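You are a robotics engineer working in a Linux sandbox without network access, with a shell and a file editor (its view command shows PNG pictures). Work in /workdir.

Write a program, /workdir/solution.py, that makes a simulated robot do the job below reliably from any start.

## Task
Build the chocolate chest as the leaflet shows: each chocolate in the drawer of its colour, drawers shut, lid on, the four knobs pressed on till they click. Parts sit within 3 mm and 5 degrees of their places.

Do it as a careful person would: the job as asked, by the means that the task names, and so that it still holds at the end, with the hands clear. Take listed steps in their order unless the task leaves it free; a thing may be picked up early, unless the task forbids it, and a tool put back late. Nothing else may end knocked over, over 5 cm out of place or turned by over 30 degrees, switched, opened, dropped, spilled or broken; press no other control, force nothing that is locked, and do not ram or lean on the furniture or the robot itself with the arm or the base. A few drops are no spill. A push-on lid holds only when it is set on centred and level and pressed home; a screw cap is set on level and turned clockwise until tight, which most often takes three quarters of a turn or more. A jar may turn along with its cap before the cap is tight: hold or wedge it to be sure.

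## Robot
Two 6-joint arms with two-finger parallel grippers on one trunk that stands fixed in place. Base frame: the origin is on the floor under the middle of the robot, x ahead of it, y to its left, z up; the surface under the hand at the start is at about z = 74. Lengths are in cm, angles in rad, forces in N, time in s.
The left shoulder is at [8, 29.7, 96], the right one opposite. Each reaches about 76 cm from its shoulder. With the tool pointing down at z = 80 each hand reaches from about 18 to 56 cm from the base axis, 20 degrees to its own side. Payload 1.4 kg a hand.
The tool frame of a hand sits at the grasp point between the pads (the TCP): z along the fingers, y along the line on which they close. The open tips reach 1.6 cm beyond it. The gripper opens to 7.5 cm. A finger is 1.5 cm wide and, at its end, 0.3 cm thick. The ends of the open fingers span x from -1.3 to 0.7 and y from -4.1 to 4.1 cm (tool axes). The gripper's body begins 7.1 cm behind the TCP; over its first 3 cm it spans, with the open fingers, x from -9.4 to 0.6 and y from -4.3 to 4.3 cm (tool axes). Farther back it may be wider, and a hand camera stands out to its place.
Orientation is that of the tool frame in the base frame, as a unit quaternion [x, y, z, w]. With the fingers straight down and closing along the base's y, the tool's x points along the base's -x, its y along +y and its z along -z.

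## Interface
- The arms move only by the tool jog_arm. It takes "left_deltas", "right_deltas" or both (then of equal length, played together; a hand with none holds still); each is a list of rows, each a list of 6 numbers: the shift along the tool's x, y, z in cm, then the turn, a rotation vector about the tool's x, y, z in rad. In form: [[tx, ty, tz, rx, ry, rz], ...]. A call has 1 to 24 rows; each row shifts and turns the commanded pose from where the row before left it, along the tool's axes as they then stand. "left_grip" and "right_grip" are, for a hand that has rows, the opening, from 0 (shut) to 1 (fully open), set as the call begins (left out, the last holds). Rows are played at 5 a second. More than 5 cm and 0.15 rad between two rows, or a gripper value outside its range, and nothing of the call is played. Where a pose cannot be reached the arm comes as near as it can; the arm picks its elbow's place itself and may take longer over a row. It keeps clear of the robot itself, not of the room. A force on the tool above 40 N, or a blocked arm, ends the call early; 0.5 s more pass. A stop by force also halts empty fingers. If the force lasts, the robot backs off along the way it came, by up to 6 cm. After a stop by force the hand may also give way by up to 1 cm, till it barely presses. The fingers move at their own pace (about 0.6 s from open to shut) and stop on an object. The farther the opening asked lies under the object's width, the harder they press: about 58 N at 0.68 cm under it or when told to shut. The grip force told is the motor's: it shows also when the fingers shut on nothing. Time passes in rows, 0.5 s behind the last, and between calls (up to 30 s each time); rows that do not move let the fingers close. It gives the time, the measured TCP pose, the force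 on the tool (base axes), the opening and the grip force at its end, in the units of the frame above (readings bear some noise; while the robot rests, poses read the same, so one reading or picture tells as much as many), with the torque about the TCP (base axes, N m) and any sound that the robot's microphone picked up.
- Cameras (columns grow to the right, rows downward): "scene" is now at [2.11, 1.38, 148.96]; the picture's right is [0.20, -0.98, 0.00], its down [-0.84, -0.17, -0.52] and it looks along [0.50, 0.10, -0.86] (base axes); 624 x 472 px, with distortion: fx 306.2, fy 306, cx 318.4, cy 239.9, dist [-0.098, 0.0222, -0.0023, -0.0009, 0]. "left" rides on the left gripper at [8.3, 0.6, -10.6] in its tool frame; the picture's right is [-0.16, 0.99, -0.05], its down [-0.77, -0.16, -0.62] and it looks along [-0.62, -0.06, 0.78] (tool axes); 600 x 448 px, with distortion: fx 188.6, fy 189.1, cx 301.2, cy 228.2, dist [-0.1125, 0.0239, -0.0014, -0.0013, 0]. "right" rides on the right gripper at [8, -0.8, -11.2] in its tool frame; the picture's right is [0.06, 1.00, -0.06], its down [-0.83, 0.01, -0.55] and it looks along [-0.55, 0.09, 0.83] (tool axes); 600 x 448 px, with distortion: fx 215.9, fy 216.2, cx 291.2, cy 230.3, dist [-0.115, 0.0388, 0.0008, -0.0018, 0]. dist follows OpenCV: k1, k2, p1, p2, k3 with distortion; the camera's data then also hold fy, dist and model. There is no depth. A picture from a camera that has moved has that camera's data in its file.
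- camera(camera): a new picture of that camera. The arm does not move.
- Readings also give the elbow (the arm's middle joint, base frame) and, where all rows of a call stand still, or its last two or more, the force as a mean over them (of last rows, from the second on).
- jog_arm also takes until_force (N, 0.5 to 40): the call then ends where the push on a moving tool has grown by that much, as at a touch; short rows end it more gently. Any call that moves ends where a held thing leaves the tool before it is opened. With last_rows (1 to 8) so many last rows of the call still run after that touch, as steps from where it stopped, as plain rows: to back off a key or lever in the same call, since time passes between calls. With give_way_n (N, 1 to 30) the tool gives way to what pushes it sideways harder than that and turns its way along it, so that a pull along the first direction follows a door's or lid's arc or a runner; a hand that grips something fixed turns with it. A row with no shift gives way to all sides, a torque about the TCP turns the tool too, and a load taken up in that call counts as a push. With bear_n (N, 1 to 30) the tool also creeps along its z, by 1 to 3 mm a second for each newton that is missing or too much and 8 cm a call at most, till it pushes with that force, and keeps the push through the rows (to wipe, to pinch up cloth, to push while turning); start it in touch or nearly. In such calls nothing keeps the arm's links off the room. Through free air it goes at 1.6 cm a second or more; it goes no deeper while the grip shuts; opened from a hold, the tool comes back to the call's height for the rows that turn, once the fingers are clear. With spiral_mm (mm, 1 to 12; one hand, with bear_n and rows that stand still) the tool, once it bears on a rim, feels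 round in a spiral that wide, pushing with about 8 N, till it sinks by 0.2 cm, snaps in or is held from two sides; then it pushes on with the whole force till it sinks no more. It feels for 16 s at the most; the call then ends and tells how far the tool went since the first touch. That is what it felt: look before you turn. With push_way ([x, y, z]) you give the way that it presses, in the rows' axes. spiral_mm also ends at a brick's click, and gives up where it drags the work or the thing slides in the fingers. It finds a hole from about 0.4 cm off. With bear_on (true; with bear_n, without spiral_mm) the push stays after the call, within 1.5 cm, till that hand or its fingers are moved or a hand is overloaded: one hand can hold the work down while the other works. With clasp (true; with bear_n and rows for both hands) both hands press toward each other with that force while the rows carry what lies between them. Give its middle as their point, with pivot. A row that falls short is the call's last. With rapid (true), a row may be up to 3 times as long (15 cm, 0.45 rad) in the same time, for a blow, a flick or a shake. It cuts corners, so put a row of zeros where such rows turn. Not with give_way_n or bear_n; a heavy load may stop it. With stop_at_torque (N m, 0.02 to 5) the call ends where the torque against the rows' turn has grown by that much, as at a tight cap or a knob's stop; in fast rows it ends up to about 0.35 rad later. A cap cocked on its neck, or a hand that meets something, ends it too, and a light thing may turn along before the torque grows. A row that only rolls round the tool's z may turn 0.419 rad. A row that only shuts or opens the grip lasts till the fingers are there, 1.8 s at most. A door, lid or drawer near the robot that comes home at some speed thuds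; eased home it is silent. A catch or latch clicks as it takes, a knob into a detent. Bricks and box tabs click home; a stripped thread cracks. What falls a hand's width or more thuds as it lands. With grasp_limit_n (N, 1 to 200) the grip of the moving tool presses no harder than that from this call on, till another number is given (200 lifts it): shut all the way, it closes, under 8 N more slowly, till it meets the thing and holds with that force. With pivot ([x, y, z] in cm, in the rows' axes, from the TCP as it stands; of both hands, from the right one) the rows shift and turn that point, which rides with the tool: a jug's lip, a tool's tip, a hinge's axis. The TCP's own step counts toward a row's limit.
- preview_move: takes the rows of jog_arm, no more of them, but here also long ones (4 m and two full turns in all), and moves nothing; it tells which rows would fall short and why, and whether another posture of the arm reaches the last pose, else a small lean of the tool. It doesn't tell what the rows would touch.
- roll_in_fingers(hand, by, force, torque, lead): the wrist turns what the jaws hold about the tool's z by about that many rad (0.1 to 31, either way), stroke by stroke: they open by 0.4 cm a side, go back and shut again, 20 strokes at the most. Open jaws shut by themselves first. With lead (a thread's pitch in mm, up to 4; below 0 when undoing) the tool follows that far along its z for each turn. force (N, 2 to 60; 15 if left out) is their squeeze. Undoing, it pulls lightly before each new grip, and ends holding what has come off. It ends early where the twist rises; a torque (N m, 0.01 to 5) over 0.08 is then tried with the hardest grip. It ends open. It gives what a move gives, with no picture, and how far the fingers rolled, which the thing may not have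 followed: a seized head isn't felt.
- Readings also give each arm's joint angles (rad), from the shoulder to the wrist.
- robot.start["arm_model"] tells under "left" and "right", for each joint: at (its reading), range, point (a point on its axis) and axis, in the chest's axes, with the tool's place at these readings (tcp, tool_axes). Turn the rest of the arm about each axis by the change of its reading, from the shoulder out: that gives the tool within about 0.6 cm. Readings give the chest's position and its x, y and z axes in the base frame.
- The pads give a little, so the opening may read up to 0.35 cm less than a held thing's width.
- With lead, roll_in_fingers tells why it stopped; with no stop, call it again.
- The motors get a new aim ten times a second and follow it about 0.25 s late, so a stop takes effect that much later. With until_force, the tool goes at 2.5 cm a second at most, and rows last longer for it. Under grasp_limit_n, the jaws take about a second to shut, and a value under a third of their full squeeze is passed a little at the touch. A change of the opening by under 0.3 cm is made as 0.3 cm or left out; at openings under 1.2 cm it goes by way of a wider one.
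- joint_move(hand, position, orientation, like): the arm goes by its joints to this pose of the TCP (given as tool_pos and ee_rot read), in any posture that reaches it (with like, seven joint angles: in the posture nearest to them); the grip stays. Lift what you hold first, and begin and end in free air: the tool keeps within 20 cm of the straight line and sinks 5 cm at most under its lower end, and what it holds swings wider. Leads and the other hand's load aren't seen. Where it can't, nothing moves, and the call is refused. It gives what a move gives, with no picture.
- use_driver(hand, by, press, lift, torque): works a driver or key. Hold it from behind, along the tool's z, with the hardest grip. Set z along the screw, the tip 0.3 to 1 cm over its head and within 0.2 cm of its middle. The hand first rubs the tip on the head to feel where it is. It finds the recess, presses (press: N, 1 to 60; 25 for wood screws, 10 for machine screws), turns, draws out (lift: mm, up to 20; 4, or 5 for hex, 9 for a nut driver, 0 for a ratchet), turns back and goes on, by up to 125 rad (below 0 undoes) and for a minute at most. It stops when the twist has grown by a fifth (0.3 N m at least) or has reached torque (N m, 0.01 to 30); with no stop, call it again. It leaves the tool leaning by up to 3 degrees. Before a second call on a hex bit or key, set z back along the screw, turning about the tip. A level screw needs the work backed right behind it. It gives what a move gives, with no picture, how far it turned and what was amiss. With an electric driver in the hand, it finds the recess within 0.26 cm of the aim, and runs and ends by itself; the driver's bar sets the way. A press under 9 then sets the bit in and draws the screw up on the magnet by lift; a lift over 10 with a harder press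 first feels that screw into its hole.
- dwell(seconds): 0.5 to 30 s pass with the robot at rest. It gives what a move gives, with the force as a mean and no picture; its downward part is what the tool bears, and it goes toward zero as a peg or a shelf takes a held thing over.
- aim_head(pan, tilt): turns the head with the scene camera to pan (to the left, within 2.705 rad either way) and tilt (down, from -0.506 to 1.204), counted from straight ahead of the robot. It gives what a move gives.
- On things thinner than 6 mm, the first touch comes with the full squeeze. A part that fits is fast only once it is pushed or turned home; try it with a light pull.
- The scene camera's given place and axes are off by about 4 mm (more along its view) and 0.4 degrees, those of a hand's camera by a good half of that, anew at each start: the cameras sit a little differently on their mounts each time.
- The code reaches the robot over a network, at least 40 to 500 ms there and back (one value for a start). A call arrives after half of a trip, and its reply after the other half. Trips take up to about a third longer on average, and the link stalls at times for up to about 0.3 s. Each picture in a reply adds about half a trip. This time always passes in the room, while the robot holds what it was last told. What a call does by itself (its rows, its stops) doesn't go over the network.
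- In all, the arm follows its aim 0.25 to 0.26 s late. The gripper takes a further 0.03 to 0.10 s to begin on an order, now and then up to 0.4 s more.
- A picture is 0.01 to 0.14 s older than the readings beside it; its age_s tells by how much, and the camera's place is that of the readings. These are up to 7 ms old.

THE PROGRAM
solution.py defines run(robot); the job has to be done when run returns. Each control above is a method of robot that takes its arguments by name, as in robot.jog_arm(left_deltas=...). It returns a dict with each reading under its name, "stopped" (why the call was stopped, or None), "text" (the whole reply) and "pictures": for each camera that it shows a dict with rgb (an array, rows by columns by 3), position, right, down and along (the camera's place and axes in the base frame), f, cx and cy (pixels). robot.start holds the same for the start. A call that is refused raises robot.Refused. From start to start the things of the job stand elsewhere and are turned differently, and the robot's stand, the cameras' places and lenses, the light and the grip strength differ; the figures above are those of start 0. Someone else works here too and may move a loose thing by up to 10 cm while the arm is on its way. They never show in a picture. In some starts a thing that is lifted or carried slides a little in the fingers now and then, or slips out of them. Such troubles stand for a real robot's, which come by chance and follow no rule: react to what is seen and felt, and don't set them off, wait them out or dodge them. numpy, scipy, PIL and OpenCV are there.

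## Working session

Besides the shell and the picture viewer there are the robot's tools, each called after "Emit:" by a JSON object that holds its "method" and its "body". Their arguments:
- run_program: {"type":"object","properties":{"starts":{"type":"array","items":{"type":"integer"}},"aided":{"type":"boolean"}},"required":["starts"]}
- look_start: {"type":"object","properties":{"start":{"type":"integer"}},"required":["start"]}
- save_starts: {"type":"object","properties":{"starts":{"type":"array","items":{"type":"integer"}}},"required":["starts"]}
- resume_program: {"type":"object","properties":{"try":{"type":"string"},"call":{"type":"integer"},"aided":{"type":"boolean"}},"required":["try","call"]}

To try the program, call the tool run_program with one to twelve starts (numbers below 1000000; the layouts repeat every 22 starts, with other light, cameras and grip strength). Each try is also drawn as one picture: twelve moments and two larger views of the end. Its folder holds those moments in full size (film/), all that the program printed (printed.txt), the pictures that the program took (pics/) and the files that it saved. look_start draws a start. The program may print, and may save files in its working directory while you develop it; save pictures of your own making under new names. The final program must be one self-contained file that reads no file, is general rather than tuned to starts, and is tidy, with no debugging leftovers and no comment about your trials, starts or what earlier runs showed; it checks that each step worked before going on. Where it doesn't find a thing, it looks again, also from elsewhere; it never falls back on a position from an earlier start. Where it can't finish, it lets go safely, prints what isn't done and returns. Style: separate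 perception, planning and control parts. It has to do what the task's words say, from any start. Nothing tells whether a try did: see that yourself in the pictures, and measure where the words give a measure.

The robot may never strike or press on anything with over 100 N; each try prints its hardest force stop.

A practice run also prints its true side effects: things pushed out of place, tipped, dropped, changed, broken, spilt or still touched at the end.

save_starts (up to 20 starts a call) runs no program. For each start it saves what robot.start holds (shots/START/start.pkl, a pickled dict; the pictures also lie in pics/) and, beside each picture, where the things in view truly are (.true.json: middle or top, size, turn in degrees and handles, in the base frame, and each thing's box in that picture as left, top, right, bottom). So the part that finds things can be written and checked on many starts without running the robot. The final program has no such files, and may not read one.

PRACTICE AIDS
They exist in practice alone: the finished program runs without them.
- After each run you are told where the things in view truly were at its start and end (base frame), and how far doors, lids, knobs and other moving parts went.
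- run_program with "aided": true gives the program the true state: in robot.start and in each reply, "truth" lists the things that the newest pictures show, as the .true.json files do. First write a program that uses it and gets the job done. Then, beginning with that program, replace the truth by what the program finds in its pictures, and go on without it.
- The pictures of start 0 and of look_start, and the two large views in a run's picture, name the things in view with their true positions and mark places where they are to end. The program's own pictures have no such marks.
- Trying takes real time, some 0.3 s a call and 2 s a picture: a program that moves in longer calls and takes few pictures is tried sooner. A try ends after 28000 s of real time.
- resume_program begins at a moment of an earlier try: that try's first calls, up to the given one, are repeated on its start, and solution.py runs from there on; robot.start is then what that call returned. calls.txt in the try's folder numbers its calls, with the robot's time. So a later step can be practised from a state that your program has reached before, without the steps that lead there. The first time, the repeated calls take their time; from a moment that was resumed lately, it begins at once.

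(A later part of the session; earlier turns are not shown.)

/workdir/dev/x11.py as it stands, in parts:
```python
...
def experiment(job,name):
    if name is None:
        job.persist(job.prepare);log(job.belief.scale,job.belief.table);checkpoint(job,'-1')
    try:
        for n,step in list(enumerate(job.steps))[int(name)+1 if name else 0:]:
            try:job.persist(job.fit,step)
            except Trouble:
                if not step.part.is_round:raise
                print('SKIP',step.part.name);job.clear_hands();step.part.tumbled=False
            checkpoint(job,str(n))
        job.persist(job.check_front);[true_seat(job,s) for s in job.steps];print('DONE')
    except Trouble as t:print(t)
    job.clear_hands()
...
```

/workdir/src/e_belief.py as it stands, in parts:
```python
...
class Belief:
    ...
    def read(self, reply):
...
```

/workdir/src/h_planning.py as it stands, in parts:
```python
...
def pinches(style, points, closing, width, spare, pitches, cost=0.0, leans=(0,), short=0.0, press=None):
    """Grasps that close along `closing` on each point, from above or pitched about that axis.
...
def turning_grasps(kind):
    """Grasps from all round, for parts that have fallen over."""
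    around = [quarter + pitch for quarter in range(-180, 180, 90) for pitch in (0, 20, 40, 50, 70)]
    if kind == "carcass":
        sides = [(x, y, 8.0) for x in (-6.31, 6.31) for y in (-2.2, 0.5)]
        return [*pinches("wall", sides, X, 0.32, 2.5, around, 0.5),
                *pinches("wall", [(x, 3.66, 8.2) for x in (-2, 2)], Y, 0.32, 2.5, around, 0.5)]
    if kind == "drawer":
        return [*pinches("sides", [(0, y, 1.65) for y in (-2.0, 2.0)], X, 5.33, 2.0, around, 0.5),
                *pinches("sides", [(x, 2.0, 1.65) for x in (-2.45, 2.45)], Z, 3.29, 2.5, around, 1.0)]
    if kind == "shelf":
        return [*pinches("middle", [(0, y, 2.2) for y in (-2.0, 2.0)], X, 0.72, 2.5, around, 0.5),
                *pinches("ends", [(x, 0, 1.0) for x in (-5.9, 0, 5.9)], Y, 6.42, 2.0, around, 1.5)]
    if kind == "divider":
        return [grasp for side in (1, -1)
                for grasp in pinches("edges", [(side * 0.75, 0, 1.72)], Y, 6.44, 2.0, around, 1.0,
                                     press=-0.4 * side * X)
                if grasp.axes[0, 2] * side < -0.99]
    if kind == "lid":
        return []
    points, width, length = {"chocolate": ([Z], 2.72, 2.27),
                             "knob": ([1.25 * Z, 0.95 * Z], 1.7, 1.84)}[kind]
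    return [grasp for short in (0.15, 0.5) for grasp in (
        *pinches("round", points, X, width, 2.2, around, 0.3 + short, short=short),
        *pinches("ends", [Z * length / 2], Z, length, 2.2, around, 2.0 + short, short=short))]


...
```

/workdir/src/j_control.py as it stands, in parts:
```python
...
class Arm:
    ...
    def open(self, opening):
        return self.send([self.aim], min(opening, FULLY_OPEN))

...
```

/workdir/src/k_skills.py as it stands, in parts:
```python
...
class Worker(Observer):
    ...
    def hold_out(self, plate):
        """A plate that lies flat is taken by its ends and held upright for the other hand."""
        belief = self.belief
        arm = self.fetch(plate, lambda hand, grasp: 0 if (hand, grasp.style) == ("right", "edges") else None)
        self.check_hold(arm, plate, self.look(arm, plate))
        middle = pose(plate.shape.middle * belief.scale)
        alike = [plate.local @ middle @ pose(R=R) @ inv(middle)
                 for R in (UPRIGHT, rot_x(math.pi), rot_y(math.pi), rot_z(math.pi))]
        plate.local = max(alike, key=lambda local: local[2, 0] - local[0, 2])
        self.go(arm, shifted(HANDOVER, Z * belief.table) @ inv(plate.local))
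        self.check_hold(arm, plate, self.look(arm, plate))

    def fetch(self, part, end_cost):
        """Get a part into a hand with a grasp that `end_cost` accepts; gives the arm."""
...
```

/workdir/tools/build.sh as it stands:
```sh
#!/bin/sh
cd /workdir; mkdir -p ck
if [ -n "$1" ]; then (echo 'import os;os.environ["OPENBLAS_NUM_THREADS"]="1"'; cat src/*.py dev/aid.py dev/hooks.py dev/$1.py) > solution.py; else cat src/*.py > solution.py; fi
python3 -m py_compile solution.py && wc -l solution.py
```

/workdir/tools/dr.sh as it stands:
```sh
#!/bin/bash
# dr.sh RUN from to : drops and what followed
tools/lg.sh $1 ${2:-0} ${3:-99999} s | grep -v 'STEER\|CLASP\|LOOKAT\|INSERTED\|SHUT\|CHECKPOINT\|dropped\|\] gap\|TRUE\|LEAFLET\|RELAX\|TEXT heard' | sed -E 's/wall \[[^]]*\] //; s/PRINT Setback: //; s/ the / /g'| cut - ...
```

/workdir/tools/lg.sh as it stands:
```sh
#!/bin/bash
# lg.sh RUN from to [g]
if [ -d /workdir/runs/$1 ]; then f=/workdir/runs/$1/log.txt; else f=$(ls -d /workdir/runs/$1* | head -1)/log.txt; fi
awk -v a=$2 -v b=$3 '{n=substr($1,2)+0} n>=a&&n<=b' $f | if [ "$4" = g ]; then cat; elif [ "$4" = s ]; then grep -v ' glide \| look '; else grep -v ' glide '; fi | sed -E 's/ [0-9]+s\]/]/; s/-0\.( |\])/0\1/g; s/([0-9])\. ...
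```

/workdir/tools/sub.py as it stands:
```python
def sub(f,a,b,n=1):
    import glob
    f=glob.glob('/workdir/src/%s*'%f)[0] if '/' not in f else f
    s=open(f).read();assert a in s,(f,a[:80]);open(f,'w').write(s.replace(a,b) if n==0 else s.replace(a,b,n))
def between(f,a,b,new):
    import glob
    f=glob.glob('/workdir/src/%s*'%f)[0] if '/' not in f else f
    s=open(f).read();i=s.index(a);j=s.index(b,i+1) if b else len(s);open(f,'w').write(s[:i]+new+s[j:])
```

```bash
cd /workdir && python3 - <<'E'
exec(open('tools/sub.py').read())
between('h_','''        return [grasp for side in (1, -1)
                for grasp in pinches("edges"''','''    if kind == "lid":
        return []''','''        spans = (((0,), Y, 6.44), ((-2, 0, 2), Z, 3.44))
        return [grasp for side, (places, closing, width) in itertools.product((1, -1), spans)
                for grasp in pinches("edges", [(side * 0.95, y, 1.72) for y in places], closing,
                                     width, 2.0, around, 1.0, press=-0.55 * side * X)
                if grasp.axes[0, 2] * side < -0.6]
''')
sub('k_','''        arm = self.fetch(plate, lambda hand, grasp: 0 if (hand, grasp.style) == ("right", "edges") else None)
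''','''
        def end_cost(hand, grasp):
            return 0 if hand == "right" and grasp.width > 6 and abs(grasp.axes[0, 2]) > 0.99 else None

        arm = self.fetch(plate, end_cost)
''')
E
sed -e "s/^KINDS=.*/KINDS=('divider',)/" -e "s/list(enumerate(job.steps))\[int(name)+1 if name else 0:\]/[(0,job.steps[0])]/" -e "s/job.persist(job.check_front);\[true_seat(job,s) for s in job.steps\];//" dev/x11.py > dev/x12.py; tools/build.sh x12; grep -n 'kind == "divider"' -A7 src/h_planning.py | tail -10; for r in 039_start3 039_start5 039_start6 041_start14 041_start17; do grep -H "CHECKPOINT -1" runs/$r/log.txt; done
```

```text
3175 solution.py
139-                *pinches("wall", [(0, -3.22, 3.0)], Y, 0.32, 1.6, slopes, 2.0)]
--
165:    if kind == "divider":
166-        spans = (((0,), Y, 6.44), ((-2, 0, 2), Z, 3.44))
167-        return [grasp for side, (places, closing, width) in itertools.product((1, -1), spans)
168-                for grasp in pinches("edges", [(side * 0.95, y, 1.72) for y in places], closing,
169-                                     width, 2.0, around, 1.0, press=-0.55 * side * X)
170-                if grasp.axes[0, 2] * side < -0.6]
171-    if kind == "lid":
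172-        return []
runs/039_start3/log.txt:[40 81s] CHECKPOINT -1
runs/039_start5/log.txt:[40 84s] CHECKPOINT -1
runs/039_start6/log.txt:[39 69s] CHECKPOINT -1
runs/041_start14/log.txt:[43 83s] CHECKPOINT -1
runs/041_start17/log.txt:[41 66s] CHECKPOINT -1
```

Emit:
{"method": "run_program", "body": {"starts": [23,24,26], "aided": true}}

```text
start 23: the program ran to its end; ended at 542 s after 243 calls; force stops 0; side effects: none; picture: runs/044_start23/film.png
truly, at the start (base frame, cm): chest carcass middle [51.9, 7.7, 78.0], turned -99.0 degrees; gold divider middle [56.3, 41.4, 75.8], turned 0.0 degrees; white shelf insert middle [46.3, 45.7, 75.3], turned -102.0 degrees; gold bow lid middle [41.7, -34.3, 75.0], turned -91.0 degrees; red paper drawer middle [56.3, 30.4, 75.1], turned -107.0 degrees; green paper drawer middle [40.0, 16.8, 75.1], turned 77.0 degrees; green foil chocolate middle [52.2, -10.9, 74.5], turned -101.0 degrees; blue paper drawer middle [63.1, 20.0, 75.1], turned 89.0 degrees; blue foil chocolate middle [65.4, -0.5, 74.5], turned -19.0 degrees; purple paper drawer middle [45.6, 28.5, 75.1], turned -121.0 degrees; purple foil chocolate middle [30.1, -11.8, 74.5], turned 102.0 degrees; gold drawer knob middle [36.7, -6.8, 74.3], turned 35.0 degrees; gold drawer knob middle [50.5, -4.8, 74.3], turned -171.0 degrees; gold drawer knob middle [60.7, -1.8, 74.3], turned 68.0 degrees; gold drawer knob middle [43.6, -6.6, 74.3], turned 152.0 degrees
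truly, at the end (base frame, cm): chest carcass middle [43.7, 2.7, 78.0], turned -126.0 degrees; gold divider middle [40.3, 0.6, 76.0], turned -160.0 degrees; white shelf insert middle [46.3, 45.7, 75.3], turned -102.0 degrees; gold bow lid middle [41.7, -34.3, 75.0], turned -91.0 degrees; red paper drawer middle [56.3, 30.4, 75.1], turned -107.0 degrees; red foil chocolate middle [60.0, 4.2, 74.5], turned -168.0 degrees; green paper drawer middle [32.2, 33.5, 75.1], turned 30.0 degrees; green foil chocolate middle [52.2, -10.9, 74.5], turned -101.0 degrees; blue paper drawer middle [63.1, 20.0, 75.1], turned 89.0 degrees; blue foil chocolate middle [65.4, -0.5, 74.5], turned -19.0 degrees; purple paper drawer middle [45.6, 28.5, 75.1], turned -121.0 degrees; purple foil chocolate middle [30.1, -11.8, 74.5], turned 102.0 degrees; gold drawer knob middle [36.7, -6.8, 74.3], turned 35.0 degrees; gold drawer knob middle [50.5, -4.8, 74.3], turned -171.0 degrees; gold drawer knob middle [60.7, -1.8, 74.3], turned 68.0 degrees; gold drawer knob middle [28.4, 18.1, 74.3], turned -178.0 degrees
cpu 217 calls 242

start 24: the program ran to its end; ended at 452 s after 253 calls; force stops 0; side effects: none; picture: runs/044_start24/film.png
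truly, at the start (base frame, cm): chest carcass middle [49.2, 29.1, 77.5], turned -82.0 degrees; gold divider middle [45.5, 61.9, 75.5], turned 13.0 degrees; white shelf insert middle [20.1, 56.0, 75.1], turned 124.0 degrees; gold bow lid middle [40.7, 4.4, 74.8], turned -176.0 degrees; blue paper drawer middle [60.0, 43.4, 74.8], turned -105.0 degrees; blue foil chocolate middle [61.0, 27.8, 74.3], turned -60.0 degrees; green paper drawer middle [40.9, 38.6, 74.8], turned 116.0 degrees; green foil chocolate middle [53.7, -16.6, 74.3], turned 156.0 degrees; purple paper drawer middle [54.7, 51.8, 74.8], turned -101.0 degrees; purple foil chocolate middle [55.0, -1.6, 74.3], turned 27.0 degrees; red paper drawer middle [34.5, 46.2, 74.8], turned 58.0 degrees; red foil chocolate middle [57.3, 13.8, 74.3], turned 149.0 degrees; gold drawer knob middle [40.1, 31.7, 74.1], turned -40.0 degrees; gold drawer knob middle [62.0, -0.7, 74.1], turned 135.0 degrees; gold drawer knob middle [54.3, -11.4, 74.1], turned 109.0 degrees
truly, at the end (base frame, cm): chest carcass middle [41.1, -2.0, 77.5], turned -132.0 degrees; gold divider middle [41.3, -2.2, 75.7], turned -132.0 degrees; white shelf insert middle [20.1, 56.0, 75.1], turned 124.0 degrees; gold bow lid middle [29.7, 24.4, 74.8], turned 180.0 degrees; blue paper drawer middle [60.0, 43.4, 74.8], turned -105.0 degrees; blue foil chocolate middle [61.0, 27.8, 74.3], turned -60.0 degrees; green paper drawer middle [40.9, 38.6, 74.8], turned 116.0 degrees; green foil chocolate middle [53.7, -16.6, 74.3], turned 156.0 degrees; purple paper drawer middle [54.7, 51.8, 74.8], turned -101.0 degrees; purple foil chocolate middle [55.0, -1.6, 74.3], turned 27.0 degrees; red paper drawer middle [34.5, 46.2, 74.8], turned 58.0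 degrees; red foil chocolate middle [57.3, 13.8, 74.3], turned 149.0 degrees; gold drawer knob middle [40.1, 31.7, 74.1], turned -40.0 degrees; gold drawer knob middle [62.0, -0.7, 74.1], turned 135.0 degrees; gold drawer knob middle [58.3, 33.5, 74.1], turned 172.0 degrees; gold drawer knob middle [54.3, -11.4, 74.1], turned 109.0 degrees
cpu 48 calls 253

start 26: the program ran to its end; ended at 271 s after 168 calls; force stops 0; side effects: none; picture: runs/044_start26/film.png
truly, at the start (base frame, cm): chest carcass middle [52.6, 11.1, 79.3], turned -16.0 degrees; gold divider middle [64.8, 43.4, 77.1], turned -14.0 degrees; white shelf insert middle [32.1, 10.7, 76.6], turned -120.0 degrees; gold bow lid middle [52.7, 46.5, 76.3], turned 7.0 degrees; red paper drawer middle [52.1, 34.4, 76.3], turned -104.0 degrees; red foil chocolate middle [61.2, -14.9, 75.8], turned -151.0 degrees; purple paper drawer middle [65.9, 19.2, 76.3], turned -78.0 degrees; purple foil chocolate middle [56.0, -6.8, 75.8], turned -24.0 degrees; green paper drawer middle [66.7, 33.2, 76.3], turned -101.0 degrees; green foil chocolate middle [43.8, -13.5, 75.8], turned -85.0 degrees; blue paper drawer middle [51.3, 24.6, 76.3], turned -83.0 degrees; blue foil chocolate middle [50.5, -0.6, 75.8], turned -17.0 degrees; gold drawer knob middle [45.1, -24.2, 75.6], turned -68.0 degrees; gold drawer knob middle [33.7, -4.4, 75.6], turned -57.0 degrees; gold drawer knob middle [46.0, -3.6, 75.6], turned 4.0 degrees; gold drawer knob middle [42.6, 33.2, 75.6], turned 140.0 degrees
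truly, at the end (base frame, cm): chest carcass middle [42.0, 3.8, 79.3], turned -126.0 degrees; gold divider middle [60.2, 34.8, 74.8], turned 170.0 degrees; white shelf insert middle [32.5, -16.6, 76.6], turned -180.0 degrees; gold bow lid middle [52.7, 46.5, 76.3], turned 7.0 degrees; red paper drawer middle [52.1, 34.4, 76.3], turned -104.0 degrees; red foil chocolate middle [61.2, -14.9, 75.8], turned -151.0 degrees; purple paper drawer middle [65.9, 19.2, 76.3], turned -78.0 degrees; purple foil chocolate middle [56.0, -6.8, 75.8], turned -24.0 degrees; green paper drawer middle [66.7, 33.2, 76.3], turned -101.0 degrees; green foil chocolate middle [43.8, -13.5, 75.8], turned -85.0 degrees; blue paper drawer middle [51.3, 24.6, 76.3], turned -83.0 degrees; blue foil chocolate middle [50.5, -0.6, 75.8], turned -17.0 degrees; gold drawer knob middle [45.1, -24.2, 75.6], turned -68.0 degrees; gold drawer knob middle [33.7, -4.4, 75.6], turned -57.0 degrees; gold drawer knob middle [30.0, 22.4, 75.6], turned 33.0 degrees; gold drawer knob middle [42.6, 33.2, 75.6], turned 140.0 degrees
cpu 17 calls 168
```

```bash
cd /workdir; for s in 23 24 26; do python3 tools/dr.py 044_start$s; done
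```

```text
 | 145:DROP divider [54.5 24.8 15.5] -45 up [0 -0.1 1] | 157:F 1.84 [54 26.3 2.3] -106 up [0.8 0.6 0.2] T(0.8 -107 81) | 160:F 1.58 [54 26.3 2.1] -108 up [0.8 0.5 0.1] T(0.6 -107 81) | 160:there is no way to grasp divider. | 167:F 1.88 [54 26.1 2.3] -108 up [0.8 0.5 0.2] T(0.7 -107 81) | 170:F 1.59 [54 26.1 2.1] -108 up [0.8 0.5 0.1] T(0.5 -107 81) | 170:there is no way to grasp divider. | 177:F 1.9 [50.9 27.9 3.1] 73 up [-0.8 0.5 -0.2] T(0.9 -107 81) | 180:F 1.57 [50.9 28 2.7] 70 up [-0.8 0.5 -0.1] T(0.6 -107 81) | 180:PICK divider L edges [-0.95 2 1.72] 110 0 " " | 193:SETDOWN divider [38 -19] 30 [-1 0 0] | 209:PICK divider R edges [-0.95 0 1.72] 90 0 | 212:F 1.96 [37.4 -20 0.1] -74 up [-1 0 0] T(0.2 -10 90) " | 225:PICK divider L faces [0 0 2.7] 30 0 | 
 | 233:STOP stopped in row 1 (left hand): held thing left tool; commanded pose is  | 233:REFUSED joint_move it found no way there; nothing moved | 236:divider is not in hand. | 236:PRINT too many setbacks in one step

 | 99:DROP divider [48.8 16.8 12.5] -85 up [0 -0.2 1] | 111:F False T(45.2 112 90) " | 116:F 1.97 [50.3 15.2 0.1] 111 up [-1 0 0] T(0.4 112 90) " | 119:PICK divider L edges [-0.95 -2 1.72] 110 0 " " | 130:SETDOWN divider [27 13] -30 [-1 0 0] | 
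 | 133:STOP stopped in row 20 (left hand): held thing left tool; commanded pose is | 134:divider has slipped out. | 141:F 1.97 [30.4 12.7 0.1] 155 up [-1 0 0] T(0.5 33 90) " | 146:PICK divider R edges [-0.95 0 1.72] 90 0 " " | 164:PICK divider L faces [0 0 2.7] 30 0 | 250:PRINT DONE

 | 131:DROP divider [62.7 31.1 12.4] 141 up [-0.1 0 1] | 143:F 1.89 [58.7 35 0.1] -8 up [-1 0 0] T(0.2 170 90) " | 146:there is no way to grasp divider. | 153:F 1.89 [58.7 35 0.1] -8 up [-1 0 0] T(0.2 170 90) " | 156:there is no way to grasp divider. | 163:F 1.87 [62.3 34.5 0.1] 171 up [-1 0 0] T(0.4 170 90) " | 166:there is no way to grasp divider. | 166:PRINT too many setbacks in one step
```

```bash
cd /workdir && tools/lg.sh 044_start23 180 243 | grep -v "SURVEY\|LOOKAT" | cut -c1-170; echo; tools/lg.sh 044_start24 119 180 | grep -v "SURVEY\|LOOKAT"| cut -c1-170
```

```text
[180] look l [-0.7 -0.1 -1.5 0.3 -0.4 0] 6 | divider 1 0.70 0.99 1.00 [3.6 -2.1 0.6 0.1 -1.8 -0.7]
[180] FIND divider True 1.57 [50.9 28 2.7] 70 up [-0.8 0.5 -0.1] askew:2.01 -100:1.71 9s true (0.6, -107.0, 81)
[180] PICK divider left edges [-0.95 2 1.72] 110 0 at [50.9 28 2.7] 70 up [-0.8 0.5 -0.1]
[183] look l [0.6 1.9 1.6 -0.1 -0.6 0.2] 7 | divider 1 0.96 0.98 1.00 [0.7 0.1 0.4 0.3 0 -0.5]
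[183] FIND divider True 1.79 [51 28 2.6] 70 up [-0.8 0.5 -0.1] askew:2.18 -100:1.38 10s true (0.6, -107.0, 81)
[185] look l [-0.2 1.4 0.8 -0.1 -0.1 -0.1] 5 | divider 1 0.91 0.98 1.00 [0.3 1.3 1.2 -0.2 0.5 0]
[185] FIND divider True 1.84 [51.2 28 2.6] 71 up [-0.8 0.5 -0.1] askew:2.25 -100:1.77 9s true (0.6, -107.0, 81)
[191] gap 3.63 of 3.6 4.2
[193] look l [-0.4 1.2 0.2 -0.1 0 -0.1] 5 | divider unseen
[193] SETDOWN divider [38 -19] 30 [-1 0 0]
[198] look l [0 0 0 0 0 0] 0 | divider unseen
[206] look l [1.9 0.1 0.4 0 0.3 0] 1 | divider 1 1.00 0.98 1.00 [0 0.4 -1.5 -0.8 0 0]
[209] PICK divider right edges [-0.95 0 1.72] 90 0 at [38.6 -19.5 0.1] -73 up [-1 0 0]
[212] look r [-1 -0.6 0.5 -0.2 -0.1 0.1] 5 | divider 1 1.00 1.00 1.00 [0 1.9 -13 0.1 0 0]
[212] FIND divider True 1.96 [37.4 -20 0.1] -74 up [-1 0 0] -100:2.42 001:1.58 0s true (0.2, -10.0, 90)
[214] look r [-0.5 -0.3 0.7 -0.1 -0.1 0] 5 | divider 1 1.00 0.99 1.00 [0 0 -0.1 0.1 0 0]
[214] FIND divider True 1.94 [37.4 -20 0.1] -74 up [-1 0 0] -100:2.36 001:1.69 0s true (0.2, -10.0, 90)
[217] gap 6.52 of 6.73 3.7
[219] look r [-0.4 -0.1 0.2 -0.1 -0.1 0.1] 5 | divider unseen
[220] look r [0 0 0 0 0 0] 5 | divider unseen
[225] look r [-0.3 0.2 0.5 -0.1 0 -0.1] 2 | divider unseen
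[225] PICK divider left faces [0 0 2.7] 30 0 at [40.3 1.8 19.3] 41 up [0 0 1]
[228] look l [0.4 1 0.5 -0.4 0.1 0] 7 | divider 1 0.51 0.69 0.87 [-0.3 0 10.9 0.2 -7.1 -0.3]
[230] look l [1.1 0.1 -0.1 0 0.3 0.1] 6 | divider 1 0.51 0.78 0.85 [-0.3 0 -1.2 0.1 -0.3 0.1]
[232] gap 0.53 of 0.29 21.4
[233] STOP stopped in row 1 (left hand): the held thing left the tool; the commanded pose is now the measured one
[233] REFUSED joint_move it found no way there; nothing moved
[236] look l [0.4 0 0.5 0 0.2 0.1] 7 | divider unseen
[236] PRINT Setback: the divider is not in the hand.
[236] PRINT too many setbacks in one step

[119] look l [0.1 -0.2 0.2 -0.1 -0.1 0] 4 | divider 1 1.00 0.99 0.90 [0 0 -0.1 -0.1 0 0]
[119] FIND divider True 1.96 [50.3 15.2 0.1] 111 up [-1 0 0] -100:2.37 0s true (0.4, 112.0, 90)
[119] PICK divider left edges [-0.95 -2 1.72] 110 0 at [50.3 15.2 0.1] 111 up [-1 0 0]
[122] look l [0.1 -0.2 0 0 0 0] 7 | divider 1 1.00 0.99 0.79 [0 0.1 0.1 0 0 0]
[122] FIND divider True 1.96 [50.3 15.2 0.1] 111 up [-1 0 0] -100:2.34 0s true (0.4, 112.0, 90)
[124] look l [-0.2 -0.1 -0.2 0 -0.1 0.1] 6 | divider 1 1.00 0.99 0.75 [0 0 0 0 0 0]
[124] FIND divider True 1.92 [50.3 15.2 0.1] 111 up [-1 0 0] -100:2.27 1s true (0.4, 112.0, 90)
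[128] gap 3.21 of 3.23 23.6
[130] look l [0.5 0.2 0.4 0 0.1 -0.1] 6 | divider unseen
[130] SETDOWN divider [27 13] -30 [-1 0 0]
[133] STOP stopped in row 20 (left hand): the held thing left the tool; the commanded pose is now the measured one
[134] PRINT Setback: the divider has slipped out.
[141] look l [0.2 0.2 0 0 0.2 0] 7
[141] FIND divider True 1.97 [30.4 12.7 0.1] 155 up [-1 0 0] -100:2.39 1s true (0.5, 33.0, 90)
[144] look l [0.4 -0.1 -0.2 0.1 0.1 0] 6 | divider 1 1.00 0.99 1.00 [0 -0.1 -0.1 0.1 0 0]
[144] FIND divider True 1.95 [30.4 12.7 0.1] 155 up [-1 0 0] -100:2.37 0s true (0.5, 33.0, 90)
[146] PICK divider right edges [-0.95 0 1.72] 90 0 at [30.4 12.7 0.1] 155 up [-1 0 0]
[150] look r [0.8 -0.5 0.3 0.1 0.1 0] 4 | divider 1 1.00 0.99 1.00 [0 -0.1 0 0 0 0]
[150] FIND divider True 1.95 [30.4 12.7 0.1] 155 up [-1 0 0] -100:2.4 001:1.76 0s true (0.5, 33.0, 90)
[152] look r [-0.2 -0.4 -0.2 0 0 0] 3 | divider 1 1.00 0.99 1.00 [0 0 0 -0.1 0 0]
[152] FIND divider True 1.95 [30.4 12.7 0.1] 155 up [-1 0 0] -100:2.41 001:1.74 0s true (0.5, 33.0, 90)
[156] gap 6.08 of 6.04 3.5
[158] look r [-0.1 -0.2 0.3 0 0 0] 1 | divider unseen
[159] look r [-0.1 0 0 0 0 0] 1 | divider unseen
[164] look r [0.4 -0.1 -0.8 0.2 -0.2 0.1] 3 | divider unseen
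[164] PICK divider left faces [0 0 2.7] 30 0 at [39.9 2.3 19.3] 42 up [0 0 1]
[167] look l [0.1 0.1 -0.1 0 0.1 0.1] 6 | divider 1 0.92 0.73 0.88 [0.4 0 0.1 0 -0.2 -0.1]
[169] look l [-0.2 0.1 0 0 0.1 0] 7 | divider 1 0.96 0.71 0.88 [0.1 0 0.2 0 0 0]
[171] gap 0.3 of 0.26 7.0
[175] look l [-0.1 -0.2 0.2 0 0 -0.1] 6 | divider unseen
```

```bash
cd /workdir && cat src/j_control.py
```

```text
# =============================================================================
# Control: soft joints with friction, steered by their readings and by sight
# =============================================================================

FRICTION = np.array([4, 1, 6, 6, 6, 5]) / 1000
SHOULDER_FRICTION_BY_LOAD = 0.0014
STOP_SCATTER = np.array([1.0, 1.5, 2.0, 2.0, 2.2, 2.0]) / 1000
RUN_UP = np.array([0, 12, -13, 14, 12, 12]) / 1000
STIFFNESS = np.array([80, 80, 80, 10, 10, 10]) * 100
JOINT_SETS = np.array(list(itertools.product((0.0, 1.0), repeat=6)))


class Trouble(Exception):
    """A step did not work out; it may be tried again."""


class Link:
    """The robot's controls, with an ear for clicks and for word that an arm touches something."""

    def __init__(self, robot):
        self.robot, self.clicks, self.leaning = robot, 0, False

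    def call(self, control, **arguments):
        try:
            reply = getattr(self.robot, control)(**arguments)
        except self.robot.Refused as refusal:
            raise Trouble(f"{control} is refused: {refusal}") from refusal
        self.clicks += any(line.startswith("heard") and ("snap" in line or "click" in line)
                           for line in reply["text"].splitlines())
        self.leaning = "leant on" in reply["text"]
        return reply


def gauge(tool, points, axes, tolerance):
    """The matrix that turns a shift and turn of the tool into errors of points that it carries.

    The errors are taken along `axes`, in units of `tolerance` (for all, by axis or by point).
    """
    return np.vstack([np.c_[axes.T, -axes.T @ skew(point - tool[:3, 3])] / allowed[:, None]
                      for point, allowed in zip(points, np.broadcast_to(tolerance, points.shape))]
                     + [np.eye(6)[3:] / 0.06])


def tool_gauge(tool, tolerance):
    return gauge(tool, apply(tool, [(0, -2, 1), (0, 2, 1), (-1, 0, -1)]), np.eye(3), tolerance)


def play(aims, **options):
    """Play motor aims, given for one arm or both, as rows; False if the robot stopped early."""
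    link, belief = next((arm.link, arm.belief) for arm in aims)
    reply = link.call("jog_arm", **{arm.hand + "_deltas": arm.rows(aims[arm]) for arm in aims}, **options)
    belief.read(reply)
    for arm in aims:
        arm.aim = arm.q if reply["stopped"] else aims[arm][-1]
        pressed = abs(arm.aim - arm.q) > 0.003
        belief.arms[arm.hand].play[pressed] = np.sign(arm.aim - arm.q)[pressed]
    if reply["stopped"]:
        for arm in aims:
            arm.restate()
        for part in (arm.holding() for arm in aims):
            if part and "left the tool" in reply["stopped"]:
                belief.lose(part)
                raise Trouble(f"the {part.name} has slipped out")
    return not reply["stopped"]


def clasp(rest, forces):
    """Let arms push with given forces, without leaving their `rest` postures."""
    goals = {arm: q + jacobian(arm.hand, q)[:3].T @ forces[arm] / STIFFNESS for arm, q in rest.items()}
    count = max(len(arm.steps(arm.aim, goal, 0.8)) for arm, goal in goals.items())
    return play({arm: [*np.linspace(arm.aim, goal, min(count, 22) + 1)[1:], goal]
                 for arm, goal in goals.items()})


class Arm:
    """One arm. It keeps the commanded pose, and learns how far each joint stops short of it."""

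    def __init__(self, link, belief, hand):
        self.link, self.belief, self.hand = link, belief, hand
        self.aim, self.grasp = self.q, None
        self.bias, self.friction, self.way = np.zeros(6), FRICTION.copy(), np.zeros(6)
        self.restate()

    @property
    def q(self):
        return self.belief.arms[self.hand].q

    @property
    def gap(self):
        return self.belief.arms[self.hand].gap

    @property
    def tool(self):
        return self.belief.pose(self.hand)

    def holding(self):
        return next((part for part in self.belief.parts if part.parent == self.hand), None)

    def restate(self):
        """Set the commanded pose outright, so that program and robot agree on it."""
        T = forward(self.hand, np.clip(self.aim, JOINT_LOW + 0.01, JOINT_HIGH - 0.01))
        with suppress(Trouble):
            self.belief.read(self.link.call(
                "joint_move", hand=self.hand, position=T[:3, 3].tolist(),
                orientation=Rotation.from_matrix(T[:3, :3]).as_quat().tolist()))

    def relax(self):
        """Drop what is left of the last command, and with it any push."""
        if self.send(self.steps(self.aim, self.q, 3.0)):
            self.restate()

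    def rows(self, aims):
        poses = [forward(self.hand, q) for q in [self.aim, *aims]]
        return [untwist(inv(a) @ b).tolist() for a, b in zip(poses, poses[1:])]

    def send(self, aims, opening=None, **options):
        if opening is not None:
            options[self.hand + "_grip"] = float(np.clip(opening / FULLY_OPEN, 0, 1))
        return all(play({self: aims[first:first + 24]}, **options) for first in range(0, len(aims), 24))

    def steps(self, start, goal, step):
        """Even steps of the joints, each within `step` cm and the turn that a row allows."""
        for count in itertools.count(int(abs(goal - start).max() / 0.14) + 1):
            aims = np.linspace(start, goal, count + 1)
            poses = [forward(self.hand, q) for q in aims]
            if (np.array([separation(a, b) for a, b in zip(poses, poses[1:])]) < (step, 0.13)).all():
                return list(aims[1:])

    def sweep(self, postures, opening=None, step=3.2):
        """Pass through postures; if the robot stops on the way, go on more slowly."""
        for number, posture_ in enumerate(postures, 1):
            for slower in (1, 2, 3):
                aims = self.steps(self.aim, posture_, step / slower)
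                if number == len(postures):
                    aims[-1:] = [posture_ + ([self.aim, *aims][-2] - posture_) * k for k in (0.3, 0, 0)]
                if self.send(aims, opening):
                    break
            else:
                return False
        return self.arrived()

    def arrived(self):
        """The robot holds back from its own body without a word; the readings tell."""
        there = abs(self.aim - self.q).max() < 0.06 and not self.link.leaning
        if not there:
            self.relax()
        return there

    def travel(self, q, opening=None):
        if abs(q - self.q).max() > 0.3:
            self.restate()
        held = [part for part in self.belief.located() if part.root().parent == self.hand]
        back = inv(self.tool)
        room = Room(self.belief, self.hand, dict.fromkeys(held))
        load = [(part.shape, back @ self.belief.pose(part)) for part in held]
        return self.sweep(room.route(self.q, q, max(self.gap, opening or 0), load), opening)

    def shut(self, squeeze, opening):
        return self.send([self.aim], opening, grasp_limit_n=squeeze)

    def open(self, opening):
        return self.send([self.aim], min(opening, FULLY_OPEN))

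    def motors(self, T):
        """Motor angles that truly bring the tool to T, with all known errors taken out."""
        q = self.belief.motors_for(self.hand, T, -0.02)
        if q is None:
            return None
        return q + self.belief[self.hand, "offset"] - self.belief.joint_error(self.hand, q)

    def lead(self, way):
        """How far the aim of each joint must be ahead of it to move it that way."""
        load = abs(gravity_torques(self.hand, self.q)) * np.eye(6)[1]
        return self.bias + way * (self.friction + SHOULDER_FRICTION_BY_LOAD * load)

    def follow(self, moves, **options):
        """Turn the joints by each row of `moves` in turn, leading them by friction and play."""
        belief, taken_up = self.belief, self.belief.arms[self.hand].play
        way, furthest, aims = np.zeros(6), np.zeros(6), []
        for move in moves:
            turning = abs(move - furthest) > np.where(way == 0, 1e-5, 0.002)
            way = np.where(turning, np.sign(move - furthest), way)
            furthest = np.where((move - furthest) * way > 0, move, furthest)
            slack = -belief[self.hand, "play"] * (way - taken_up) * abs(way)
            aims += self.steps(aims[-1] if aims else self.aim, self.q + move + slack + self.lead(way), 4.5)
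        self.way = way
        return self.send(aims + aims[-1:], **options)

    def glide(self, poses, step=0.6, care=None, **options):
        """Move the tool along straight lines.

        `care` is a gauge of the errors that matter. Joints whose move would add more scatter
        than it removes error stay where they are.
        """
        path = [U for a, b in zip([self.tool, *poses], poses) for U in straight(a, b, step, 0.1)]
        targets = [self.motors(T) for T in [self.tool, *path]]
        if any(q is None for q in targets):
            return False
        moves = np.array(targets[1:]) - targets[0]
        active, wanted = self.choose_joints(moves, care)
        moves += np.outer(np.linspace(0, 1, len(moves) + 1)[1:], wanted - moves[-1])
        return self.follow(moves * active, **options)

    def withdraw(self, way=None):
        for distance in (3, 2):
            if self.glide([backed_off(self.tool, distance, way)], step=1.0):
                break

    def lift(self, up):
        """Raise the hand; if its load sticks, pull harder by aiming higher."""
        start = self.tool
        for height in (2.5, 3.5, 4.5, 6.0):
            goals = [shifted(start, up * height * share) for share in (1, 0.7, 0.4, 0)]
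            self.glide([next((T for T in goals if self.motors(T) is not None), start)])
            if (self.tool[:3, 3] - start[:3, 3]) @ up > 1.0:
                break

    def nudge(self, T, care):
        """A small move. Most joints would stick and then jump, so they take a run-up."""
        start, goal = self.motors(self.tool), self.motors(T)
        if start is None or goal is None:
            return False
        active, wanted = self.choose_joints(np.array([goal - start]), care)
        return self.follow([wanted - RUN_UP * active * k for k in (1, 1, 0.5, 0)])

    def choose_joints(self, moves, care):
        J = (tool_gauge(self.tool, 0.1) if care is None else care) @ jacobian(
            self.hand, self.q + moves[-1] + self.belief[self.hand, "offset"])
        needed, choices = abs(moves).max(axis=0) > 0.02, []
        for active in JOINT_SETS[(JOINT_SETS >= needed).all(axis=1)]:
            wanted = moves[-1] * active
            wanted += np.linalg.solve((J * active).T @ (J * active) + np.eye(6) * 300,
                                      (J * active).T @ J @ (moves[-1] - wanted))
            miss = np.sum((J @ (wanted - moves[-1])) ** 2) + np.sum((J * active * STOP_SCATTER) ** 2)
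            choices.append((miss + 1e3 * (not active.any()), active, wanted))
        return min(choices, key=lambda choice: choice[0])[1:]

    def learn_friction(self, start):
        """After a move through free air: see how far the joints have stopped short."""
        error = (self.aim - self.q - self.lead(self.way)).clip(-0.012, 0.012) * abs(self.way)
        error *= (abs(self.q - start) > 0.0012) | (error * self.way > 0) | (RUN_UP != 0)
        self.bias = (self.bias + 0.4 * error).clip(-0.015, 0.015)
        self.friction = (self.friction + 0.15 * error * self.way).clip(FRICTION - 0.004, 0.015)

    def miss(self, T, care):
        """The largest error by a gauge, between the tool and T."""
        tool = self.tool
        return abs(care @ np.r_[T[:3, 3] - tool[:3, 3], rot_log(T[:3, :3] @ tool[:3, :3].T)]).max()

    def trim(self, T, care, tries=4):
        """Correct by the readings till the tool is at T, as the gauge has it."""
        for _ in range(tries):
            start, near = self.q, separation(self.tool, T)[0] < 0.8
            if self.miss(T, care) < 1 or not (
                    (self.nudge(T, care) if near else self.glide([T], 1.0)) and self.arrived()):
                break
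            self.learn_friction(start)
        return self.miss(T, care) < 1
```

```bash
cd /workdir && python3 tools/ov.py 044_start23 2 420 3 214 219 225 228 230 236; grep -n "divider" src/f_tracker.py src/d_picture.py src/e_belief.py
```

```text
src/f_tracker.py:268:        edge_on = part.kind == "divider" and part.parent == view.name
```

View /tmp/ov.png

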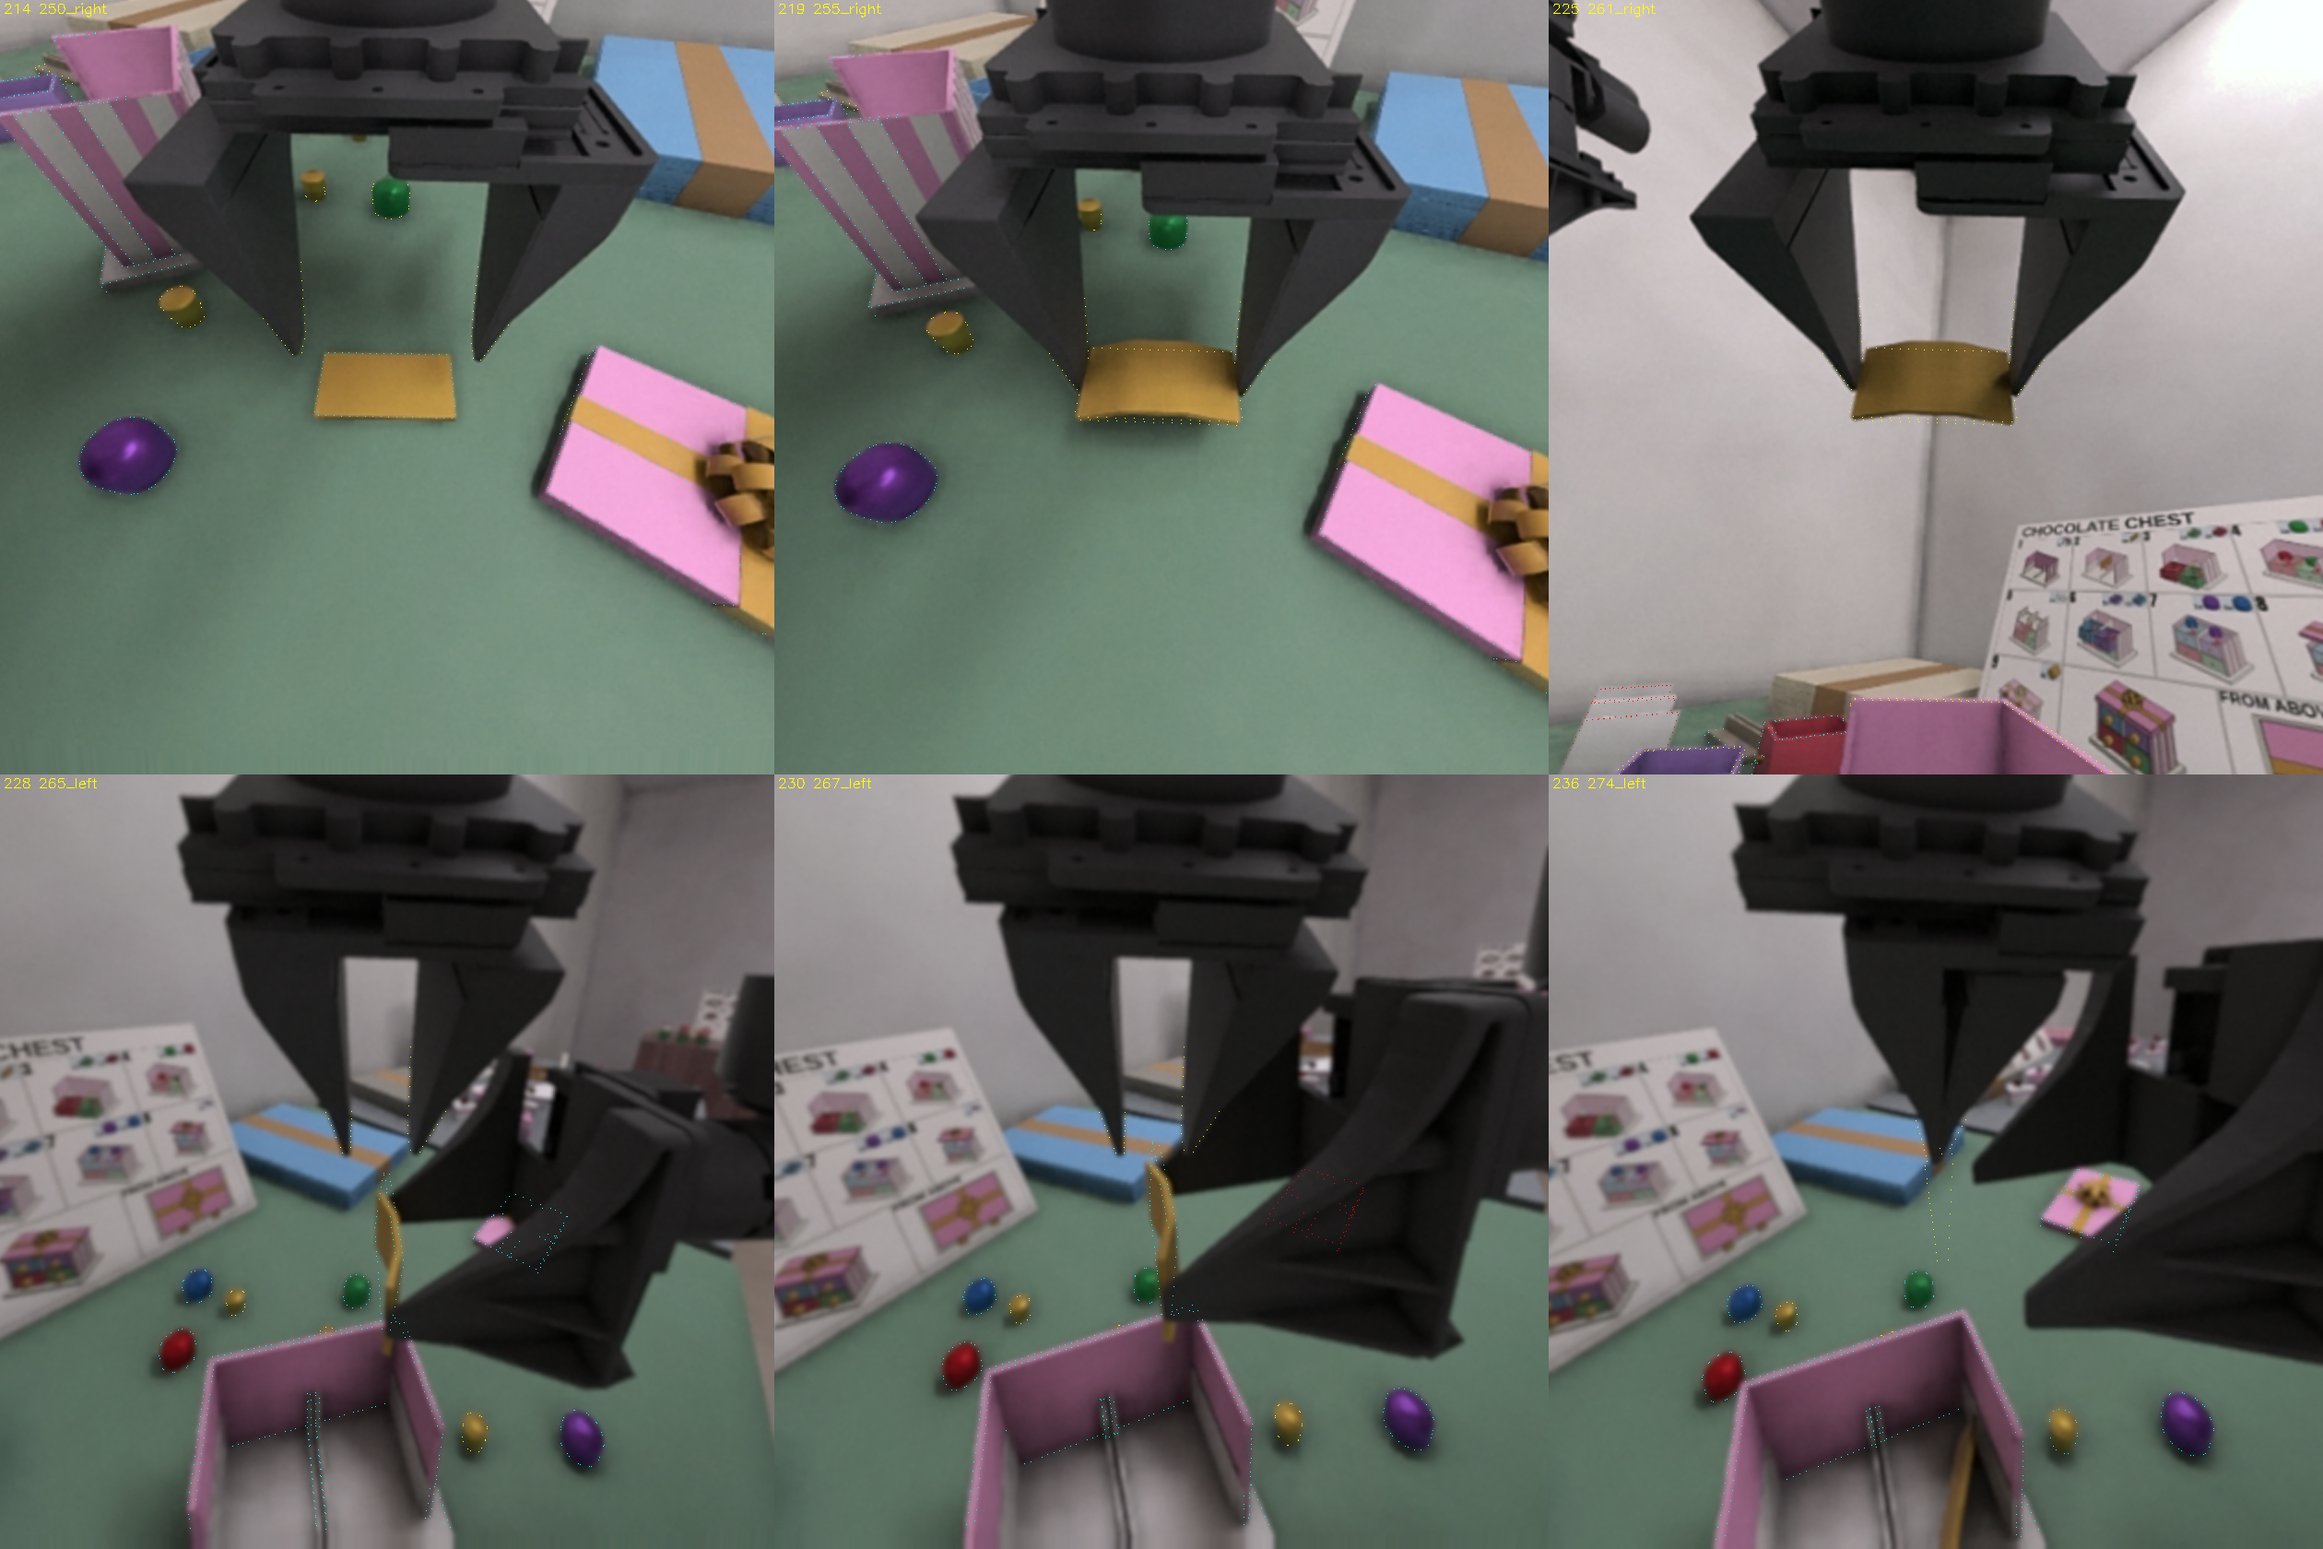

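```bash
cd /workdir && ls runs/044_start23; grep -rIl -i "buckl\|spoil" runs/*/*.txt | head; python3 -c "
import cv2
a=cv2.imread('/workdir/runs/044_start23/pics/274_left.png');cv2.imwrite('/tmp/a.png',cv2.resize(a[260:448,200:420],None,fx=4,fy=4,interpolation=cv2.INTER_CUBIC))"; sed -n 255,275p src/f_tracker.py
```

```text
calls.txt
film
film.png
log.txt
ov
pics
printed.txt
solution.py
    if fit.good:
        belief.update(J, fit.information * 0.3, fit.pull * 0.3)
    view.fits[view.name] = fit


def track(view, focus=(), most=7):
    """Update the belief by the parts in focus and the other parts that show best."""
    belief, placed = view.belief, view.bodies()
    view.focus, sizes = focus, {}
    for part in belief.located():
        shape, T, scale = placed[part]
        points = apply(T, shape.skin[::len(shape.skin) // 40 + 1] * scale)
        share = view.lens.sees(points).mean()
        edge_on = part.kind == "divider" and part.parent == view.name
        if shape.traced.any() and not edge_on and share > (0.1 if part in focus else 0.5):
            sizes[part] = share * shape.radius / norm(points.mean(axis=0))
    for rank, part in enumerate(sorted(sizes, key=lambda p: (p.root() is not p, -sizes[p]))):
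        if part in focus:
            track_part(view, part, 0.08) or track_part(view, part, 0.7)
        elif rank < most and part.root() is part:
            track_part(view, part, 0.04)
```

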